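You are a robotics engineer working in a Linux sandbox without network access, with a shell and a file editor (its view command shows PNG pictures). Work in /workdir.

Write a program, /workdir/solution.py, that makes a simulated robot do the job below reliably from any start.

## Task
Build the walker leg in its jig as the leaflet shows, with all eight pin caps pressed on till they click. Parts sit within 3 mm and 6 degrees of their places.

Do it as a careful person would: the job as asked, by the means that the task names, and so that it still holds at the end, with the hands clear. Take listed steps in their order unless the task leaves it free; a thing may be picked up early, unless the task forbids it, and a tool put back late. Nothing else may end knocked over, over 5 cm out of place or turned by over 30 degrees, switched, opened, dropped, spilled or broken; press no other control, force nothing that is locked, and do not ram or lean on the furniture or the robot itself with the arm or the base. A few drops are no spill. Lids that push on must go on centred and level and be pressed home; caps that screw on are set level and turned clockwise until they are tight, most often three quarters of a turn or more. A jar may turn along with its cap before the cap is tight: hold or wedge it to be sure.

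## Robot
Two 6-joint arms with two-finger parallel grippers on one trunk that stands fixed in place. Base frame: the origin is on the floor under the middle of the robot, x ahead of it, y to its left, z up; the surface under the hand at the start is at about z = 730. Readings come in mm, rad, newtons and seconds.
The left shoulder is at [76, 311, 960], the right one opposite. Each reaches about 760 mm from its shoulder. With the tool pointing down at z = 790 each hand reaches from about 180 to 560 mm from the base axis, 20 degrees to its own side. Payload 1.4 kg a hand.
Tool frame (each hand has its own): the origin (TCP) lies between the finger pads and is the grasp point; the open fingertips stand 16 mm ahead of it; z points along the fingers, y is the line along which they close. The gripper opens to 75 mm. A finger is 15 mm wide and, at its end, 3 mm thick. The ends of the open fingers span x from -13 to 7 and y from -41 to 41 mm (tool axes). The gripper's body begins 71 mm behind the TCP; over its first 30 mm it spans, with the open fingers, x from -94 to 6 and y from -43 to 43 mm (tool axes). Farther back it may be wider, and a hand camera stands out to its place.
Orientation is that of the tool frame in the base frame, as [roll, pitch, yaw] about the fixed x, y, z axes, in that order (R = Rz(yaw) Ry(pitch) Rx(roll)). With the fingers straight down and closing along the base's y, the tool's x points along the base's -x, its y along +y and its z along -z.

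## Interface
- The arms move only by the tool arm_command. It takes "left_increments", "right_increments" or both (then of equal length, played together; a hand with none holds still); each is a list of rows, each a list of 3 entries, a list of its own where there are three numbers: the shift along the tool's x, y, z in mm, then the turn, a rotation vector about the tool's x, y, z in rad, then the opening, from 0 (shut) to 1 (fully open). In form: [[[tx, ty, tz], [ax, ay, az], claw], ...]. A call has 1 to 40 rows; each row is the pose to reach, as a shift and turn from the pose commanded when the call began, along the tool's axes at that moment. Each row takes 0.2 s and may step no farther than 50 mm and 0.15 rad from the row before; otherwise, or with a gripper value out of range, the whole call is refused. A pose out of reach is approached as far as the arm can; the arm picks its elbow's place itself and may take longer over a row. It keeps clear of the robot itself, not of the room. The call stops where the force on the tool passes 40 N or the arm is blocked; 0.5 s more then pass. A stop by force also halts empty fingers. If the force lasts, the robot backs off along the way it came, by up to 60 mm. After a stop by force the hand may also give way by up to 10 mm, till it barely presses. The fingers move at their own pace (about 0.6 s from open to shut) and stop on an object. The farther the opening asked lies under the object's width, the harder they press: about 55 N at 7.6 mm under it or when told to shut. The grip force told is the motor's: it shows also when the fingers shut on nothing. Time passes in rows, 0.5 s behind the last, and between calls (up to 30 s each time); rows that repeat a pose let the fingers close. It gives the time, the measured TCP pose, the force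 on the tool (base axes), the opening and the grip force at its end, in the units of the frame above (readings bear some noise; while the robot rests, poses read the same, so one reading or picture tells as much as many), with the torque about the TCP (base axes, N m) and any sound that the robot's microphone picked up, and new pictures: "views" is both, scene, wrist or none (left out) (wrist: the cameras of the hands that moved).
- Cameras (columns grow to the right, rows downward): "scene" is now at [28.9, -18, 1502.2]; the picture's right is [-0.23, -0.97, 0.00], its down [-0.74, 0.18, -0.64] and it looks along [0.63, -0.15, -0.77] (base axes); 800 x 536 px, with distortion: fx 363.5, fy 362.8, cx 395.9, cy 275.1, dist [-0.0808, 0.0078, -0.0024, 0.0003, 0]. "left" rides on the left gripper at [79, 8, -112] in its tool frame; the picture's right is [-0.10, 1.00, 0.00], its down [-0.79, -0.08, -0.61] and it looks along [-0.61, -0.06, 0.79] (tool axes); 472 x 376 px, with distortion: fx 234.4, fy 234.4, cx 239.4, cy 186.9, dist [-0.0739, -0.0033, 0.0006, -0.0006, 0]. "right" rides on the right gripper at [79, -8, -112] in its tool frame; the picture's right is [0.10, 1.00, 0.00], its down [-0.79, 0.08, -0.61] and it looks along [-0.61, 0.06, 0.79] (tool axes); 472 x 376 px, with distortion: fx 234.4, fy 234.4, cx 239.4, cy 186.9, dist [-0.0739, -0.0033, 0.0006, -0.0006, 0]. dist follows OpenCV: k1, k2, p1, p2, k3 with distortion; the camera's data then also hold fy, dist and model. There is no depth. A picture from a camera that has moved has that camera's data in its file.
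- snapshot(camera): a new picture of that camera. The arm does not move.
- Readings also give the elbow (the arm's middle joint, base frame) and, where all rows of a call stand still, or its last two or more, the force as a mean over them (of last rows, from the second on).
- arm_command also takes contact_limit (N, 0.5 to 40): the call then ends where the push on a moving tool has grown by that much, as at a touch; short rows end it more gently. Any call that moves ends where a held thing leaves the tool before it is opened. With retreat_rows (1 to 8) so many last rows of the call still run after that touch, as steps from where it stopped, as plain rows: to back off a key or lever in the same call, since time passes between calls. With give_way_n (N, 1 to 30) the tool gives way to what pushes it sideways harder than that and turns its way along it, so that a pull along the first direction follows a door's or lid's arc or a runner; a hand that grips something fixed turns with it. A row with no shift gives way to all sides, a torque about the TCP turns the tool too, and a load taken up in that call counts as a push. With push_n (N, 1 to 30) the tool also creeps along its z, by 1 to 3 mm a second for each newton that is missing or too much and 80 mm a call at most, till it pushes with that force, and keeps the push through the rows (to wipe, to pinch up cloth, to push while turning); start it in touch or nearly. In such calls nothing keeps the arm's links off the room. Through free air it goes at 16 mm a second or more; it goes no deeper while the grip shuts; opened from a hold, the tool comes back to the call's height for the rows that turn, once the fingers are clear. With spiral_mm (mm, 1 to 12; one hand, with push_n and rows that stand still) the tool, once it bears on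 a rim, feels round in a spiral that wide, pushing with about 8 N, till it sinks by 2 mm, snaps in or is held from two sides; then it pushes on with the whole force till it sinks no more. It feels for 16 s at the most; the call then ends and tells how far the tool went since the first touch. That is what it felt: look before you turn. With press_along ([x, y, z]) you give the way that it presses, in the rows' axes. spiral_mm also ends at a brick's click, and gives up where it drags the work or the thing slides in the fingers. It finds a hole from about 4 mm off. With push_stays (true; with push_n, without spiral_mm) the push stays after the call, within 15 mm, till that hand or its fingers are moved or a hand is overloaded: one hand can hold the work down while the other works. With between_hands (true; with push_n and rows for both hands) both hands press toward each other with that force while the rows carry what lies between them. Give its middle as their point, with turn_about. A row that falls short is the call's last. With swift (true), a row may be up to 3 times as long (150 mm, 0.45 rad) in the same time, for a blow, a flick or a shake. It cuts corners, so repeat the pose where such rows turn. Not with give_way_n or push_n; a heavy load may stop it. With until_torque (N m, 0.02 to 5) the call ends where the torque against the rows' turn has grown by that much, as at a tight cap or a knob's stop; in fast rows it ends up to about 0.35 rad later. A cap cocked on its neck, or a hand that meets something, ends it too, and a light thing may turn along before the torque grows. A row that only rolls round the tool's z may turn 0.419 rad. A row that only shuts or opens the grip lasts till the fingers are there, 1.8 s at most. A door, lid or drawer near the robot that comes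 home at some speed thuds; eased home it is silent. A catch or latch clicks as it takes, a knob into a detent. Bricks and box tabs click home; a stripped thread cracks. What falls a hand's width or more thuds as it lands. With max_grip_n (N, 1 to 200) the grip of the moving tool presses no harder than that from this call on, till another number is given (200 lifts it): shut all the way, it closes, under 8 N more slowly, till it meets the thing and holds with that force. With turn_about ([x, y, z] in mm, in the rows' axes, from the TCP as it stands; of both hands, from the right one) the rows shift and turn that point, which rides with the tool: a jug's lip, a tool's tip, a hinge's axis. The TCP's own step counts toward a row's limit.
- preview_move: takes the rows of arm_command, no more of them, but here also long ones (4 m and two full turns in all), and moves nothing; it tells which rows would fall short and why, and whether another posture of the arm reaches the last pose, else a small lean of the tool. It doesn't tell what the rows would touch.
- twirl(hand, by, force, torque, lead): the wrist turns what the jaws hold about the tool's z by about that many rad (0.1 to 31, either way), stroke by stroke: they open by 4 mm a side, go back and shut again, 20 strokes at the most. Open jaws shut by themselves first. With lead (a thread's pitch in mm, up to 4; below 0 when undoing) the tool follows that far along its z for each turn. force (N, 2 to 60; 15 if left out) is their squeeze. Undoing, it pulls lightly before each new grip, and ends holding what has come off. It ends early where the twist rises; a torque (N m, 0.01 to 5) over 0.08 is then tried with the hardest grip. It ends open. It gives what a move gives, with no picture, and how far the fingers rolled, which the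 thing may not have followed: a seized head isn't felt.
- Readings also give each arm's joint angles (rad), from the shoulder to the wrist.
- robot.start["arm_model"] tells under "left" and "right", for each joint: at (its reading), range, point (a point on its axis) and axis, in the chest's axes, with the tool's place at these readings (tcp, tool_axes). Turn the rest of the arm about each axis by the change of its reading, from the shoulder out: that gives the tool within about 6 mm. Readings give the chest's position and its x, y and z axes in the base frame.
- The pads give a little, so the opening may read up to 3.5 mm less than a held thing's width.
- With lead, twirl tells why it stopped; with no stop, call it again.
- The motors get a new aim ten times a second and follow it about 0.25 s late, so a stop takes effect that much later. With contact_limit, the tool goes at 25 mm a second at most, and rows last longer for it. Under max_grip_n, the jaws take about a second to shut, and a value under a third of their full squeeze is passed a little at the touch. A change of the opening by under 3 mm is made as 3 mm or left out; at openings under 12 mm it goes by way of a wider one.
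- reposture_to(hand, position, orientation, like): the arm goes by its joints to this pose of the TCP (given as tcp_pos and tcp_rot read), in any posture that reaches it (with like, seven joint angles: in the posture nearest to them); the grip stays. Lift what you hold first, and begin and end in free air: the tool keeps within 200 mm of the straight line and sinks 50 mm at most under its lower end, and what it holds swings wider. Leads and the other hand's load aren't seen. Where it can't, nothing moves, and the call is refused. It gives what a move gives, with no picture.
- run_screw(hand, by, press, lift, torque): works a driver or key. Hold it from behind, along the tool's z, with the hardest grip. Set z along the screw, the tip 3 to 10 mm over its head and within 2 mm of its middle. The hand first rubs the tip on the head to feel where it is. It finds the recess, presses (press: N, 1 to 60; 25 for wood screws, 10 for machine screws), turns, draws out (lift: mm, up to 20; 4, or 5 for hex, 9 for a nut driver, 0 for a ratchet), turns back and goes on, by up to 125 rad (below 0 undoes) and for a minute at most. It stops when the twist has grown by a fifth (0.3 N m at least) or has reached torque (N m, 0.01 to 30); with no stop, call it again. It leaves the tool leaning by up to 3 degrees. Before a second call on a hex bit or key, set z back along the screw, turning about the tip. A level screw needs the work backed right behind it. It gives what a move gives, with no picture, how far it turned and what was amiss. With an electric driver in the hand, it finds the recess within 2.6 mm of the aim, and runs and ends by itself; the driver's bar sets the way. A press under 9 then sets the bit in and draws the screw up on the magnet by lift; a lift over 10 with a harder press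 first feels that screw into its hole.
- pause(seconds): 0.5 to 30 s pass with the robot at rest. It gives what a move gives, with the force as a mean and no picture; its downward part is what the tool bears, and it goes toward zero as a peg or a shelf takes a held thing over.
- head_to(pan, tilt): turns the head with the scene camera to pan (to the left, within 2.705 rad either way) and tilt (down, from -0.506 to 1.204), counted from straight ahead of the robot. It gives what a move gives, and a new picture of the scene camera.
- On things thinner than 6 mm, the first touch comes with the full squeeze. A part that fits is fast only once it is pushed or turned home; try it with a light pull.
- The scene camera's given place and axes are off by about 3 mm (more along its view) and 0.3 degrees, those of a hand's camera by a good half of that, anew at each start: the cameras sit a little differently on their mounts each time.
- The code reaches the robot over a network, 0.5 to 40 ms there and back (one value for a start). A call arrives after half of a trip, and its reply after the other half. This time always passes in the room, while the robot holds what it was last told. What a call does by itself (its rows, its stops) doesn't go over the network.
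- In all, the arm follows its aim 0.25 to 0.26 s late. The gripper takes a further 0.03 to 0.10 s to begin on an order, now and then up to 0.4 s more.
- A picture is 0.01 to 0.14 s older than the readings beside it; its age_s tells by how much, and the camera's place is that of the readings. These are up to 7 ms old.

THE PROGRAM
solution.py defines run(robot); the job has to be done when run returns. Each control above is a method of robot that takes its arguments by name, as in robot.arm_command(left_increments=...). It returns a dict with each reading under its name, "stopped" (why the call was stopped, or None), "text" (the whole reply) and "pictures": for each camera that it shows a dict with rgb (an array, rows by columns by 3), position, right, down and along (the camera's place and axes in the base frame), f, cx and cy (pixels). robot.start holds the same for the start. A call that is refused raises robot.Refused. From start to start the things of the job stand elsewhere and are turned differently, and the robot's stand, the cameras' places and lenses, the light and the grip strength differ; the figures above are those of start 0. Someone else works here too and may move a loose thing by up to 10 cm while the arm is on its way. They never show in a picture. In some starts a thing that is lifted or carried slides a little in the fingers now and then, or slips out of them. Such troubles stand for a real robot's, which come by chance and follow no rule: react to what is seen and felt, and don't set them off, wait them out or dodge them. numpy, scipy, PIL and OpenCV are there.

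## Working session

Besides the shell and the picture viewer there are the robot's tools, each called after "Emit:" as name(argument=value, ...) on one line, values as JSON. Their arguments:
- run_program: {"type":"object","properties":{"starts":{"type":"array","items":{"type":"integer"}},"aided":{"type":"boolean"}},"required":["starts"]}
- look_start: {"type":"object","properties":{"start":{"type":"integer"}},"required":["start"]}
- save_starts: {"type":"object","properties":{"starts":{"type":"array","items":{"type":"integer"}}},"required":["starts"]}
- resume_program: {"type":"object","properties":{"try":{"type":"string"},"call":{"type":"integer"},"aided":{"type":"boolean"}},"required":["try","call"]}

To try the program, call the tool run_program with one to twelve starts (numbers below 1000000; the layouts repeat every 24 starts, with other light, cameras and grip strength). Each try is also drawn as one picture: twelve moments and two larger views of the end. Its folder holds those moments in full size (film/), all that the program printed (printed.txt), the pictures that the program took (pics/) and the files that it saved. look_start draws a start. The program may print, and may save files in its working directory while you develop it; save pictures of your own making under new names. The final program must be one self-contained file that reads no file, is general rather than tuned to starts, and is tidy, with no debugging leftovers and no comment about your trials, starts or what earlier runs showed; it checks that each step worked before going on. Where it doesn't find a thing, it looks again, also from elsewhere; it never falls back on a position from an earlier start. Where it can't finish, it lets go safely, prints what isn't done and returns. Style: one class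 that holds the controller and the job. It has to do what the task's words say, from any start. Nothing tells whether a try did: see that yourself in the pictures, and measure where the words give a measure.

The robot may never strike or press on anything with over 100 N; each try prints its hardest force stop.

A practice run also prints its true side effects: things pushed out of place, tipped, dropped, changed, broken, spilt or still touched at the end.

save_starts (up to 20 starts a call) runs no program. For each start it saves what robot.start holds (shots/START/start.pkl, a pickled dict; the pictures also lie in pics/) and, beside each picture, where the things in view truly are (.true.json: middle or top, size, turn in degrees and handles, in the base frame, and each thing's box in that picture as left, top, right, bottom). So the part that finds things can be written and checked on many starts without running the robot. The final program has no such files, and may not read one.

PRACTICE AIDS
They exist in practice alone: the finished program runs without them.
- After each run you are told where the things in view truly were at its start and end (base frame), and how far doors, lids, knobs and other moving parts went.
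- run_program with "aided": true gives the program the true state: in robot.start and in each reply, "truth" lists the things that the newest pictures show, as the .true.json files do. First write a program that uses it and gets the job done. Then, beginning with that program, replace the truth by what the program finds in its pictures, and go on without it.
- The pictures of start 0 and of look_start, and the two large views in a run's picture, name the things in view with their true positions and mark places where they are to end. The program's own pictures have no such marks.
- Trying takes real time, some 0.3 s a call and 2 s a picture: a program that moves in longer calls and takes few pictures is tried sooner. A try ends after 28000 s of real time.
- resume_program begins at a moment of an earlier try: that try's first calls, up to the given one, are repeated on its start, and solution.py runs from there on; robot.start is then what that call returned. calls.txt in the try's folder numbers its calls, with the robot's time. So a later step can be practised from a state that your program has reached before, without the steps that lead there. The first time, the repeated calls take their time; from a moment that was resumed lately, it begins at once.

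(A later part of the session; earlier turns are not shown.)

Emit:
run_program(starts=[26,27,30,31,32,33,35,36,38,43,44,46])

```text
start 26: the program ran to its end; ended at 897 s after 561 calls; force stops 0; side effects: none; picture: runs/020_start26/film.png
truly, at the start (base frame, mm): leg jig middle [492.0, -42.0, 751.0], turned -90.0 degrees; hip block middle [701.0, 57.0, 755.0], turned 175.0 degrees; knee block middle [668.0, 288.0, 758.0], turned 135.0 degrees; foot block middle [359.0, 55.0, 754.0], turned 180.0 degrees; foot sole middle [633.0, -182.0, 750.0], turned 162.0 degrees; thigh link middle [541.0, 191.0, 746.0], turned 68.0 degrees; thigh link middle [423.0, 304.0, 746.0], turned 177.0 degrees; shin link middle [431.0, 263.0, 746.0], turned 10.0 degrees; shin link middle [693.0, -304.0, 745.0], turned -143.0 degrees; pin cap middle [424.0, -319.0, 748.0], turned -166.0 degrees; pin cap middle [545.0, -299.0, 748.0], turned 69.0 degrees; pin cap middle [376.0, -73.0, 748.0], turned -139.0 degrees; pin cap middle [374.0, -166.0, 748.0], turned 53.0 degrees; pin cap middle [377.0, -408.0, 736.0], turned 112.0 degrees; pin cap middle [466.0, -274.0, 748.0], turned 58.0 degrees; pin cap middle [674.0, -68.0, 748.0], turned -113.0 degrees
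truly, at the end (base frame, mm): leg jig middle [492.0, -42.0, 751.0], turned -90.0 degrees; hip block middle [481.0, 61.0, 771.0], turned -90.0 degrees; knee block middle [508.0, -38.0, 771.0], turned 90.0 degrees; foot block middle [494.0, -148.0, 771.0], turned -90.0 degrees; foot sole middle [494.0, -168.0, 763.0], turned -90.0 degrees; thigh link middle [511.0, 12.0, 775.0], turned -70.0 degrees; thigh link middle [478.0, 12.0, 775.0], turned 110.0 degrees; shin link middle [478.0, -96.0, 775.0], turned 73.0 degrees; shin link middle [511.0, -96.0, 775.0], turned -107.0 degrees; pin cap middle [499.0, -139.0, 785.0], turned -56.0 degrees; pin cap middle [491.0, -23.0, 785.0], turned 98.0 degrees; pin cap middle [524.0, -53.0, 785.0], turned 104.0 degrees; pin cap middle [465.0, 47.0, 785.0], turned 38.0 degrees; pin cap middle [465.0, -139.0, 785.0], turned 113.0 degrees; pin cap middle [525.0, -23.0, 785.0], turned 142.0 degrees; pin cap middle [490.0, -53.0, 785.0], turned 88.0 degrees
The leg is built and all eight caps clicked.

start 27: the program ran to its end; ended at 717 s after 449 calls; force stops 0; side effects: none; picture: runs/020_start27/film.png
truly, at the start (base frame, mm): leg jig middle [342.0, 0.0, 751.0], turned -84.0 degrees; hip block middle [532.0, 105.0, 758.0], turned -58.0 degrees; knee block middle [596.0, 293.0, 757.0], turned -35.0 degrees; foot block middle [266.0, 220.0, 758.0], turned -32.0 degrees; foot sole middle [556.0, -17.0, 750.0], turned -68.0 degrees; thigh link middle [281.0, 320.0, 746.0], turned 13.0 degrees; thigh link middle [473.0, 203.0, 746.0], turned -83.0 degrees; shin link middle [472.0, 335.0, 746.0], turned -178.0 degrees; shin link middle [541.0, -97.0, 746.0], turned 25.0 degrees; pin cap middle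 [262.0, -309.0, 736.0], turned -1.0 degrees; pin cap middle [455.0, -40.0, 748.0], turned 51.0 degrees; pin cap middle [322.0, -339.0, 748.0], turned -117.0 degrees; pin cap middle [362.0, -308.0, 748.0], turned 146.0 degrees; pin cap middle [533.0, -222.0, 748.0], turned -32.0 degrees; pin cap middle [293.0, -191.0, 748.0], turned 73.0 degrees; pin cap middle [516.0, -282.0, 748.0], turned 40.0 degrees
truly, at the end (base frame, mm): leg jig middle [342.0, 0.0, 751.0], turned -84.0 degrees; hip block middle [320.0, 101.0, 771.0], turned -84.0 degrees; knee block middle [357.0, 5.0, 771.0], turned -84.0 degrees; foot block middle [356.0, -105.0, 771.0], turned -84.0 degrees; foot sole middle [358.0, -125.0, 763.0], turned -84.0 degrees; thigh link middle [322.0, 52.0, 775.0], turned -63.0 degrees; thigh link middle [355.0, 55.0, 775.0], turned -63.0 degrees; shin link middle [367.0, -52.0, 775.0], turned 79.0 degrees; shin link middle [334.0, -56.0, 775.0], turned 79.0 degrees; pin cap middle [339.0, 89.0, 785.0], turned -51.0 degrees; pin cap middle [325.0, -99.0, 785.0], turned 31.0 degrees; pin cap middle [359.0, -96.0, 785.0], turned -22.0 degrees; pin cap middle [305.0, 85.0, 785.0], turned -86.0 degrees; pin cap middle [342.0, -12.0, 785.0], turned 33.0 degrees; pin cap middle [372.0, 22.0, 785.0], turned 126.0 degrees; pin cap middle [376.0, -8.0, 785.0], turned 138.0 degrees
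The leg is built and all eight caps clicked.

start 30: the program ran to its end; ended at 810 s after 489 calls; force stops 0; side effects: none; picture: runs/020_start30/film.png
truly, at the start (base frame, mm): leg jig middle [442.0, -42.0, 751.0], turned -90.0 degrees; hip block middle [515.0, 326.0, 754.0], turned 179.0 degrees; knee block middle [549.0, 219.0, 758.0], turned -7.0 degrees; foot block middle [652.0, 0.0, 754.0], turned -7.0 degrees; foot sole middle [634.0, 108.0, 750.0], turned 6.0 degrees; thigh link middle [291.0, 252.0, 734.0], turned 87.0 degrees; thigh link middle [530.0, 147.0, 746.0], turned 23.0 degrees; shin link middle [333.0, 110.0, 746.0], turned -75.0 degrees; shin link middle [503.0, -325.0, 746.0], turned 163.0 degrees; pin cap middle [553.0, -151.0, 748.0], turned -146.0 degrees; pin cap middle [343.0, -118.0, 748.0], turned -98.0 degrees; pin cap middle [617.0, -332.0, 748.0], turned 136.0 degrees; pin cap middle [616.0, -148.0, 748.0], turned -144.0 degrees; pin cap middle [524.0, -375.0, 748.0], turned -97.0 degrees; pin cap middle [352.0, -188.0, 748.0], turned 64.0 degrees; pin cap middle [549.0, -92.0, 748.0], turned -143.0 degrees
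truly, at the end (base frame, mm): leg jig middle [442.0, -42.0, 751.0], turned -90.0 degrees; hip block middle [431.0, 61.0, 771.0], turned -90.0 degrees; knee block middle [457.0, -38.0, 771.0], turned -90.0 degrees; foot block middle [444.0, -148.0, 771.0], turned -90.0 degrees; foot sole middle [444.0, -168.0, 763.0], turned -90.0 degrees; thigh link middle [428.0, 12.0, 775.0], turned 110.0 degrees; thigh link middle [461.0, 12.0, 775.0], turned -70.0 degrees; shin link middle [461.0, -96.0, 775.0], turned -107.0 degrees; shin link middle [428.0, -96.0, 775.0], turned -107.0 degrees; pin cap middle [440.0, -23.0, 785.0], turned 78.0 degrees; pin cap middle [440.0, -53.0, 785.0], turned -54.0 degrees; pin cap middle [414.0, -139.0, 785.0], turned -70.0 degrees; pin cap middle [474.0, -23.0, 785.0], turned -114.0 degrees; pin cap middle [474.0, -53.0, 785.0], turned -53.0 degrees; pin cap middle [448.0, -139.0, 785.0], turned 78.0 degrees; pin cap middle [414.0, 47.0, 785.0], turned 92.0 degrees
The leg is built and all eight caps clicked.

start 31: the program ran to its end; ended at 580 s after 197 calls; force stops 0; side effects: none; picture: runs/020_start31/film.png
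truly, at the start (base frame, mm): leg jig middle [392.0, -42.0, 751.0], turned -90.0 degrees; hip block middle [564.0, 325.0, 755.0], turned 31.0 degrees; knee block middle [424.0, 320.0, 756.0], turned 41.0 degrees; foot block middle [545.0, 52.0, 758.0], turned -56.0 degrees; foot sole middle [255.0, -67.0, 738.0], turned 87.0 degrees; thigh link middle [361.0, 193.0, 746.0], turned -172.0 degrees; thigh link middle [273.0, 55.0, 746.0], turned -144.0 degrees; shin link middle [256.0, 258.0, 740.0], turned -102.0 degrees; shin link middle [517.0, -309.0, 746.0], turned -80.0 degrees; pin cap middle [532.0, -115.0, 748.0], turned -48.0 degrees; pin cap middle [403.0, -380.0, 748.0], turned 34.0 degrees; pin cap middle [548.0, -187.0, 748.0], turned -117.0 degrees; pin cap middle [281.0, -312.0, 748.0], turned 87.0 degrees; pin cap middle [454.0, -281.0, 748.0], turned 77.0 degrees; pin cap middle [342.0, -354.0, 748.0], turned 17.0 degrees; pin cap middle [601.0, -131.0, 736.0], turned -11.0 degrees
truly, at the end (base frame, mm): leg jig middle [392.0, -42.0, 751.0], turned -90.0 degrees; hip block middle [381.0, 61.0, 771.0], turned -90.0 degrees; knee block middle [407.0, -38.0, 771.0], turned 90.0 degrees; foot block middle [394.0, -149.0, 771.0], turned -91.0 degrees; foot sole middle [255.0, -67.0, 738.0], turned 87.0 degrees; thigh link middle [361.0, 193.0, 746.0], turned -172.0 degrees; thigh link middle [273.0, 55.0, 746.0], turned -144.0 degrees; shin link middle [255.0, 258.0, 740.0], turned -102.0 degrees; shin link middle [517.0, -309.0, 746.0], turned -80.0 degrees; pin cap middle [532.0, -115.0, 748.0], turned -48.0 degrees; pin cap middle [403.0, -380.0, 748.0], turned 34.0 degrees; pin cap middle [548.0, -187.0, 748.0], turned -117.0 degrees; pin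 cap middle [281.0, -312.0, 748.0], turned 87.0 degrees; pin cap middle [454.0, -281.0, 748.0], turned 77.0 degrees; pin cap middle [342.0, -354.0, 748.0], turned 17.0 degrees; pin cap middle [601.0, -131.0, 736.0], turned -11.0 degrees
Not done: sole, thigh, thigh, shin, shin, cap, cap, cap, cap, cap, cap, cap, cap.

start 32: the program ran to its end; ended at 758 s after 460 calls; force stops 0; side effects: none; picture: runs/020_start32/film.png
truly, at the start (base frame, mm): leg jig middle [342.0, 58.0, 751.0], turned -90.0 degrees; hip block middle [517.0, 187.0, 758.0], turned -154.0 degrees; knee block middle [473.0, 429.0, 754.0], turned -156.0 degrees; foot block middle [333.0, 401.0, 758.0], turned -83.0 degrees; foot sole middle [228.0, 92.0, 750.0], turned 77.0 degrees; thigh link middle [416.0, 320.0, 746.0], turned 84.0 degrees; thigh link middle [538.0, 72.0, 746.0], turned -85.0 degrees; shin link middle [285.0, 271.0, 746.0], turned -150.0 degrees; shin link middle [561.0, -136.0, 734.0], turned -89.0 degrees; pin cap middle [248.0, 162.0, 748.0], turned 171.0 degrees; pin cap middle [422.0, -286.0, 748.0], turned 99.0 degrees; pin cap middle [502.0, -71.0, 748.0], turned -76.0 degrees; pin cap middle [259.0, -284.0, 748.0], turned 157.0 degrees; pin cap middle [230.0, -143.0, 748.0], turned 36.0 degrees; pin cap middle [224.0, -88.0, 748.0], turned 167.0 degrees; pin cap middle [248.0, 43.0, 748.0], turned -12.0 degrees
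truly, at the end (base frame, mm): leg jig middle [342.0, 58.0, 751.0], turned -90.0 degrees; hip block middle [331.0, 160.0, 771.0], turned -90.0 degrees; knee block middle [357.0, 62.0, 771.0], turned -90.0 degrees; foot block middle [344.0, -47.0, 771.0], turned -90.0 degrees; foot sole middle [344.0, -68.0, 763.0], turned -90.0 degrees; thigh link middle [327.0, 112.0, 775.0], turned -69.0 degrees; thigh link middle [361.0, 112.0, 775.0], turned -70.0 degrees; shin link middle [327.0, 4.0, 775.0], turned 73.0 degrees; shin link middle [361.0, 4.0, 775.0], turned 73.0 degrees; pin cap middle [348.0, 147.0, 785.0], turned -79.0 degrees; pin cap middle [340.0, 77.0, 785.0], turned 40.0 degrees; pin cap middle [374.0, 47.0, 785.0], turned -73.0 degrees; pin cap middle [374.0, 77.0, 785.0], turned 40.0 degrees; pin cap middle [348.0, -38.0, 785.0], turned 72.0 degrees; pin cap middle [314.0, -38.0, 785.0], turned 138.0 degrees; pin cap middle [314.0, 147.0, 785.0], turned -87.0 degrees
The leg is built and all eight caps clicked.

start 33: the program ran to its end; ended at 950 s after 576 calls; force stops 0; side effects: none; picture: runs/020_start33/film.png
truly, at the start (base frame, mm): leg jig middle [392.0, -92.0, 751.0], turned -90.0 degrees; hip block middle [584.0, -136.0, 758.0], turned 137.0 degrees; knee block middle [602.0, 204.0, 755.0], turned -124.0 degrees; foot block middle [534.0, 19.0, 758.0], turned -86.0 degrees; foot sole middle [604.0, -230.0, 739.0], turned 4.0 degrees; thigh link middle [334.0, 200.0, 746.0], turned 172.0 degrees; thigh link middle [453.0, 145.0, 746.0], turned 112.0 degrees; shin link middle [283.0, 9.0, 746.0], turned 83.0 degrees; shin link middle [530.0, -46.0, 746.0], turned 23.0 degrees; pin cap middle [275.0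, -277.0, 748.0], turned 43.0 degrees; pin cap middle [351.0, -436.0, 748.0], turned -141.0 degrees; pin cap middle [358.0, -360.0, 748.0], turned 86.0 degrees; pin cap middle [527.0, -374.0, 748.0], turned 142.0 degrees; pin cap middle [398.0, -373.0, 748.0], turned -15.0 degrees; pin cap middle [452.0, -362.0, 748.0], turned 94.0 degrees; pin cap middle [496.0, -112.0, 748.0], turned -64.0 degrees
truly, at the end (base frame, mm): leg jig middle [392.0, -92.0, 751.0], turned -90.0 degrees; hip block middle [381.0, 10.0, 771.0], turned -90.0 degrees; knee block middle [407.0, -88.0, 771.0], turned -90.0 degrees; foot block middle [393.0, -198.0, 771.0], turned -90.0 degrees; foot sole middle [394.0, -218.0, 763.0], turned -90.0 degrees; thigh link middle [411.0, -38.0, 775.0], turned 110.0 degrees; thigh link middle [377.0, -38.0, 775.0], turned 110.0 degrees; shin link middle [377.0, -146.0, 775.0], turned 73.0 degrees; shin link middle [411.0, -146.0, 775.0], turned 73.0 degrees; pin cap middle [390.0, -103.0, 785.0], turned 130.0 degrees; pin cap middle [424.0, -73.0, 785.0], turned -7.0 degrees; pin cap middle [398.0, -3.0, 785.0], turned 3.0 degrees; pin cap middle [398.0, -189.0, 785.0], turned -169.0 degrees; pin cap middle [424.0, -103.0, 785.0], turned 119.0 degrees; pin cap middle [364.0, -3.0, 785.0], turned -8.0 degrees; pin cap middle [364.0, -189.0, 785.0], turned -52.0 degrees
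The leg is built and all eight caps clicked.

start 35: the program ran to its end; ended at 1082 s after 665 calls; force stops 1, the hardest at 40 N; side effects: none; picture: runs/020_start35/film.png
truly, at the start (base frame, mm): leg jig middle [442.0, -42.0, 751.0], turned -90.0 degrees; hip block middle [514.0, 327.0, 754.0], turned 170.0 degrees; knee block middle [597.0, 289.0, 758.0], turned 166.0 degrees; foot block middle [562.0, 34.0, 758.0], turned 86.0 degrees; foot sole middle [581.0, -82.0, 750.0], turned -136.0 degrees; thigh link middle [370.0, 184.0, 746.0], turned -52.0 degrees; thigh link middle [348.0, 299.0, 746.0], turned -4.0 degrees; shin link middle [519.0, 207.0, 746.0], turned -91.0 degrees; shin link middle [410.0, -400.0, 741.0], turned 169.0 degrees; pin cap middle [639.0, -325.0, 748.0], turned 74.0 degrees; pin cap middle [554.0, -251.0, 748.0], turned 69.0 degrees; pin cap middle [346.0, -155.0, 748.0], turned 42.0 degrees; pin cap middle [652.0, -42.0, 736.0], turned -83.0 degrees; pin cap middle [490.0, -309.0, 748.0], turned 74.0 degrees; pin cap middle [525.0, -350.0, 748.0], turned 104.0 degrees; pin cap middle [492.0, -246.0, 748.0], turned 144.0 degrees
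truly, at the end (base frame, mm): leg jig middle [442.0, -42.0, 751.0], turned -90.0 degrees; hip block middle [431.0, 61.0, 771.0], turned -90.0 degrees; knee block middle [457.0, -38.0, 771.0], turned 91.0 degrees; foot block middle [444.0, -148.0, 771.0], turned -90.0 degrees; foot sole middle [444.0, -168.0, 763.0], turned -90.0 degrees; thigh link middle [461.0, 12.0, 775.0], turned -70.0 degrees; thigh link middle [427.0, 12.0, 775.0], turned -70.0 degrees; shin link middle [461.0, -95.0, 775.0], turned -106.0 degrees; shin link middle [427.0, -96.0, 775.0], turned -107.0 degrees; pin cap middle [474.0, -53.0, 785.0], turned -178.0 degrees; pin cap middle [440.0, -53.0, 785.0], turned 73.0 degrees; pin cap middle [414.0, 47.0, 785.0], turned -87.0 degrees; pin cap middle [474.0, -23.0, 785.0], turned 22.0 degrees; pin cap middle [440.0, -23.0, 785.0], turned 178.0 degrees; pin cap middle [414.0, -139.0, 785.0], turned 88.0 degrees; pin cap middle [448.0, -139.0, 785.0], turned -168.0 degrees
The leg is built and all eight caps clicked.

start 36: the program ran to its end; ended at 857 s after 608 calls; force stops 0; side effects: none; picture: runs/020_start36/film.png
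truly, at the start (base frame, mm): leg jig middle [442.0, 8.0, 751.0], turned -90.0 degrees; hip block middle [452.0, 240.0, 758.0], turned 140.0 degrees; knee block middle [615.0, 300.0, 758.0], turned 23.0 degrees; foot block middle [619.0, 112.0, 758.0], turned -70.0 degrees; foot sole middle [578.0, -51.0, 750.0], turned 97.0 degrees; thigh link middle [387.0, 338.0, 746.0], turned 131.0 degrees; thigh link middle [336.0, 76.0, 746.0], turned 128.0 degrees; shin link middle [303.0, 319.0, 737.0], turned -86.0 degrees; shin link middle [538.0, -327.0, 746.0], turned 79.0 degrees; pin cap middle [537.0, -139.0, 748.0], turned 26.0 degrees; pin cap middle [488.0, -287.0, 748.0], turned -74.0 degrees; pin cap middle [472.0, -348.0, 736.0], turned -80.0 degrees; pin cap middle [324.0, -43.0, 748.0], turned 178.0 degrees; pin cap middle [344.0, -335.0, 748.0], turned -111.0 degrees; pin cap middle [585.0, -308.0, 748.0], turned -128.0 degrees; pin cap middle [472.0, -251.0, 748.0], turned 53.0 degrees
truly, at the end (base frame, mm): leg jig middle [442.0, 8.0, 751.0], turned -90.0 degrees; hip block middle [431.0, 111.0, 771.0], turned -90.0 degrees; knee block middle [466.0, 6.0, 776.0], turned -144.0 degrees; foot block middle [443.0, -98.0, 771.0], turned -90.0 degrees; foot sole middle [443.0, -118.0, 763.0], turned -90.0 degrees; thigh link middle [427.0, 63.0, 775.0], turned 111.0 degrees; thigh link middle [463.0, 64.0, 777.0], turned 114.0 degrees; shin link middle [421.0, -45.0, 771.0], turned -100.0 degrees; shin link middle [538.0, -327.0, 746.0], turned 79.0 degrees; pin cap middle [537.0, -139.0, 748.0], turned 26.0 degrees; pin cap middle [488.0, -287.0, 748.0], turned -74.0 degrees; pin cap middle [472.0, -348.0, 736.0], turned -80.0 degrees; pin cap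 middle [324.0, -43.0, 748.0], turned 178.0 degrees; pin cap middle [344.0, -335.0, 748.0], turned -111.0 degrees; pin cap middle [585.0, -308.0, 748.0], turned -128.0 degrees; pin cap middle [472.0, -251.0, 748.0], turned 53.0 degrees
Not done: shin, shin, cap, cap, cap, cap, cap, cap, cap, cap.

start 38: the program ran to its end; ended at 472 s after 250 calls; force stops 0; side effects: none; picture: runs/020_start38/film.png
truly, at the start (base frame, mm): leg jig middle [349.0, -21.0, 751.0], turned 89.0 degrees; hip block middle [395.0, 277.0, 758.0], turned 123.0 degrees; knee block middle [474.0, -45.0, 758.0], turned -155.0 degrees; foot block middle [479.0, 60.0, 758.0], turned -9.0 degrees; foot sole middle [549.0, -337.0, 750.0], turned -13.0 degrees; thigh link middle [445.0, 205.0, 746.0], turned 0.0 degrees; thigh link middle [548.0, 325.0, 741.0], turned 154.0 degrees; shin link middle [273.0, 220.0, 746.0], turned -112.0 degrees; shin link middle [604.0, -46.0, 734.0], turned 96.0 degrees; pin cap middle [492.0, -333.0, 748.0], turned -3.0 degrees; pin cap middle [441.0, -237.0, 748.0], turned 46.0 degrees; pin cap middle [600.0, -176.0, 736.0], turned -168.0 degrees; pin cap middle [532.0, -255.0, 748.0], turned -178.0 degrees; pin cap middle [603.0, -241.0, 736.0], turned -172.0 degrees; pin cap middle [417.0, -205.0, 748.0], turned 110.0 degrees; pin cap middle [425.0, -282.0, 748.0], turned 35.0 degrees
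truly, at the end (base frame, mm): leg jig middle [349.0, -21.0, 751.0], turned 89.0 degrees; hip block middle [358.0, -124.0, 771.0], turned 89.0 degrees; knee block middle [334.0, -25.0, 771.0], turned 89.0 degrees; foot block middle [349.0, 85.0, 771.0], turned 88.0 degrees; foot sole middle [349.0, 105.0, 763.0], turned 89.0 degrees; thigh link middle [329.0, -75.0, 775.0], turned -71.0 degrees; thigh link middle [363.0, -76.0, 775.0], turned 109.0 degrees; shin link middle [365.0, 32.0, 775.0], turned 72.0 degrees; shin link middle [604.0, -46.0, 734.0], turned 96.0 degrees; pin cap middle [492.0, -333.0, 748.0], turned -3.0 degrees; pin cap middle [441.0, -237.0, 748.0], turned 46.0 degrees; pin cap middle [600.0, -176.0, 736.0], turned -168.0 degrees; pin cap middle [532.0, -255.0, 748.0], turned -178.0 degrees; pin cap middle [603.0, -241.0, 736.0], turned -172.0 degrees; pin cap middle [417.0, -205.0, 748.0], turned 110.0 degrees; pin cap middle [425.0, -282.0, 748.0], turned 35.0 degrees
Not done: shin, cap, cap, cap, cap, cap, cap, cap, cap.

start 43: the program ran to its end; ended at 353 s after 123 calls; force stops 0; side effects: none; picture: runs/020_start43/film.png
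truly, at the start (base frame, mm): leg jig middle [442.0, -42.0, 751.0], turned -90.0 degrees; hip block middle [616.0, 305.0, 758.0], turned -19.0 degrees; knee block middle [554.0, -38.0, 758.0], turned -117.0 degrees; foot block middle [653.0, 14.0, 753.0], turned -176.0 degrees; foot sole middle [548.0, 74.0, 750.0], turned 25.0 degrees; thigh link middle [333.0, 225.0, 746.0], turned -176.0 degrees; thigh link middle [464.0, 166.0, 746.0], turned 15.0 degrees; shin link middle [413.0, 304.0, 746.0], turned -75.0 degrees; shin link middle [315.0, -177.0, 744.0], turned 107.0 degrees; pin cap middle [340.0, -51.0, 748.0], turned -16.0 degrees; pin cap middle [316.0, -399.0, 736.0], turned -28.0 degrees; pin cap middle [593.0, -221.0, 748.0], turned -32.0 degrees; pin cap middle [600.0, -312.0, 748.0], turned -20.0 degrees; pin cap middle [596.0, -350.0, 748.0], turned 84.0 degrees; pin cap middle [519.0, -243.0, 748.0], turned 91.0 degrees; pin cap middle [331.0, -17.0, 748.0], turned -39.0 degrees
truly, at the end (base frame, mm): leg jig middle [442.0, -42.0, 751.0], turned -90.0 degrees; hip block middle [431.0, 60.0, 771.0], turned -90.0 degrees; knee block middle [457.0, -38.0, 771.0], turned -90.0 degrees; foot block middle [653.0, 14.0, 753.0], turned -176.0 degrees; foot sole middle [548.0, 74.0, 750.0], turned 25.0 degrees; thigh link middle [333.0, 225.0, 746.0], turned -176.0 degrees; thigh link middle [464.0, 166.0, 746.0], turned 15.0 degrees; shin link middle [413.0, 304.0, 746.0], turned -75.0 degrees; shin link middle [315.0, -177.0, 744.0], turned 107.0 degrees; pin cap middle [340.0, -51.0, 748.0], turned -17.0 degrees; pin cap middle [316.0, -399.0, 736.0], turned -28.0 degrees; pin cap middle [593.0, -221.0, 748.0], turned -32.0 degrees; pin cap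 middle [600.0, -312.0, 748.0], turned -20.0 degrees; pin cap middle [596.0, -350.0, 748.0], turned 83.0 degrees; pin cap middle [519.0, -243.0, 748.0], turned 90.0 degrees; pin cap middle [331.0, -17.0, 748.0], turned -39.0 degrees
Not done: foot, sole, thigh, thigh, shin, shin, cap, cap, cap, cap, cap, cap, cap, cap.

start 44: the program ran to its end; ended at 1276 s after 704 calls; force stops 2, the hardest at 40 N; side effects: none; picture: runs/020_start44/film.png
truly, at the start (base frame, mm): leg jig middle [492.0, -42.0, 751.0], turned -90.0 degrees; hip block middle [512.0, 178.0, 758.0], turned -17.0 degrees; knee block middle [617.0, 127.0, 758.0], turned -10.0 degrees; foot block middle [713.0, 274.0, 752.0], turned -12.0 degrees; foot sole middle [598.0, -84.0, 750.0], turned 22.0 degrees; thigh link middle [397.0, 225.0, 746.0], turned -28.0 degrees; thigh link middle [529.0, 253.0, 746.0], turned -172.0 degrees; shin link middle [353.0, 110.0, 737.0], turned 84.0 degrees; shin link middle [386.0, -41.0, 746.0], turned 85.0 degrees; pin cap middle [462.0, -386.0, 748.0], turned -179.0 degrees; pin cap middle [472.0, -281.0, 748.0], turned -35.0 degrees; pin cap middle [668.0, -310.0, 748.0], turned -4.0 degrees; pin cap middle [370.0, -406.0, 736.0], turned -29.0 degrees; pin cap middle [626.0, -177.0, 748.0], turned 122.0 degrees; pin cap middle [608.0, -225.0, 748.0], turned 12.0 degrees; pin cap middle [371.0, -192.0, 748.0], turned 125.0 degrees
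truly, at the end (base frame, mm): leg jig middle [492.0, -42.0, 751.0], turned -90.0 degrees; hip block middle [481.0, 60.0, 771.0], turned -90.0 degrees; knee block middle [507.0, -38.0, 771.0], turned -90.0 degrees; foot block middle [494.0, -148.0, 771.0], turned -90.0 degrees; foot sole middle [494.0, -169.0, 763.0], turned -90.0 degrees; thigh link middle [511.0, 12.0, 775.0], turned -70.0 degrees; thigh link middle [477.0, 12.0, 775.0], turned 110.0 degrees; shin link middle [477.0, -96.0, 775.0], turned -107.0 degrees; shin link middle [511.0, -96.0, 775.0], turned 74.0 degrees; pin cap middle [490.0, -23.0, 785.0], turned -134.0 degrees; pin cap middle [524.0, -53.0, 785.0], turned -6.0 degrees; pin cap middle [465.0, 47.0, 785.0], turned 81.0 degrees; pin cap middle [464.0, -140.0, 785.0], turned 46.0 degrees; pin cap middle [490.0, -53.0, 785.0], turned -145.0 degrees; pin cap middle [498.0, -139.0, 785.0], turned -103.0 degrees; pin cap middle [524.0, -23.0, 785.0], turned -159.0 degrees
The leg is built and all eight caps clicked.

start 46: the program ran to its end; ended at 1143 s after 671 calls; force stops 0; side effects: lg cap3 is still touched; picture: runs/020_start46/film.png
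truly, at the start (base frame, mm): leg jig middle [256.0, -134.0, 751.0], turned 93.0 degrees; hip block middle [500.0, 226.0, 754.0], turned -152.0 degrees; knee block middle [516.0, 60.0, 758.0], turned -62.0 degrees; foot block middle [487.0, -100.0, 758.0], turned 52.0 degrees; foot sole middle [483.0, -340.0, 750.0], turned 5.0 degrees; thigh link middle [279.0, 73.0, 746.0], turned -17.0 degrees; thigh link middle [377.0, -123.0, 746.0], turned 102.0 degrees; shin link middle [407.0, 89.0, 746.0], turned 67.0 degrees; shin link middle [426.0, -465.0, 746.0], turned 174.0 degrees; pin cap middle [354.0, -510.0, 736.0], turned 158.0 degrees; pin cap middle [525.0, -360.0, 748.0], turned -26.0 degrees; pin cap middle [478.0, -223.0, 748.0], turned 59.0 degrees; pin cap middle [576.0, -207.0, 737.0], turned -116.0 degrees; pin cap middle [517.0, -325.0, 748.0], turned 0.0 degrees; pin cap middle [392.0, -365.0, 748.0], turned -121.0 degrees; pin cap middle [486.0, -268.0, 748.0], turned 164.0 degrees
truly, at the end (base frame, mm): leg jig middle [256.0, -134.0, 751.0], turned 93.0 degrees; hip block middle [273.0, -236.0, 771.0], turned 93.0 degrees; knee block middle [241.0, -139.0, 771.0], turned 94.0 degrees; foot block middle [248.0, -28.0, 771.0], turned 93.0 degrees; foot sole middle [247.0, -8.0, 763.0], turned 93.0 degrees; thigh link middle [240.0, -189.0, 775.0], turned -66.0 degrees; thigh link middle [273.0, -187.0, 775.0], turned -66.0 degrees; shin link middle [267.0, -79.0, 775.0], turned -103.0 degrees; shin link middle [233.0, -81.0, 775.0], turned -104.0 degrees; pin cap middle [255.0, -223.0, 785.0], turned 30.0 degrees; pin cap middle [225.0, -155.0, 785.0], turned 83.0 degrees; pin cap middle [244.0, -37.0, 785.0], turned -9.0 degrees; pin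 cap middle [258.0, -153.0, 785.0], turned -150.0 degrees; pin cap middle [289.0, -221.0, 785.0], turned -37.0 degrees; pin cap middle [278.0, -35.0, 785.0], turned -114.0 degrees; pin cap middle [257.0, -123.0, 785.0], turned -58.0 degrees
Not done: cap.
```

```bash
cd /workdir && ls && wc -l src/*.py
```

```text
build.sh
crop.py
dev
mont.py
pics
runs
shots
show_truth.py
solution.py
src
src_old_ctx3
src_old_ctx4
start0
tab.py
  206 src/10_geo.py
   93 src/20_shapes.py
  197 src/30_vision.py
  167 src/40_plan.py
  248 src/45_survey.py
   37 src/55_entry.py
  159 src/60_arms.py
  246 src/70_seeing.py
  112 src/80_planning.py
  290 src/90_steps.py
 1755 total
```

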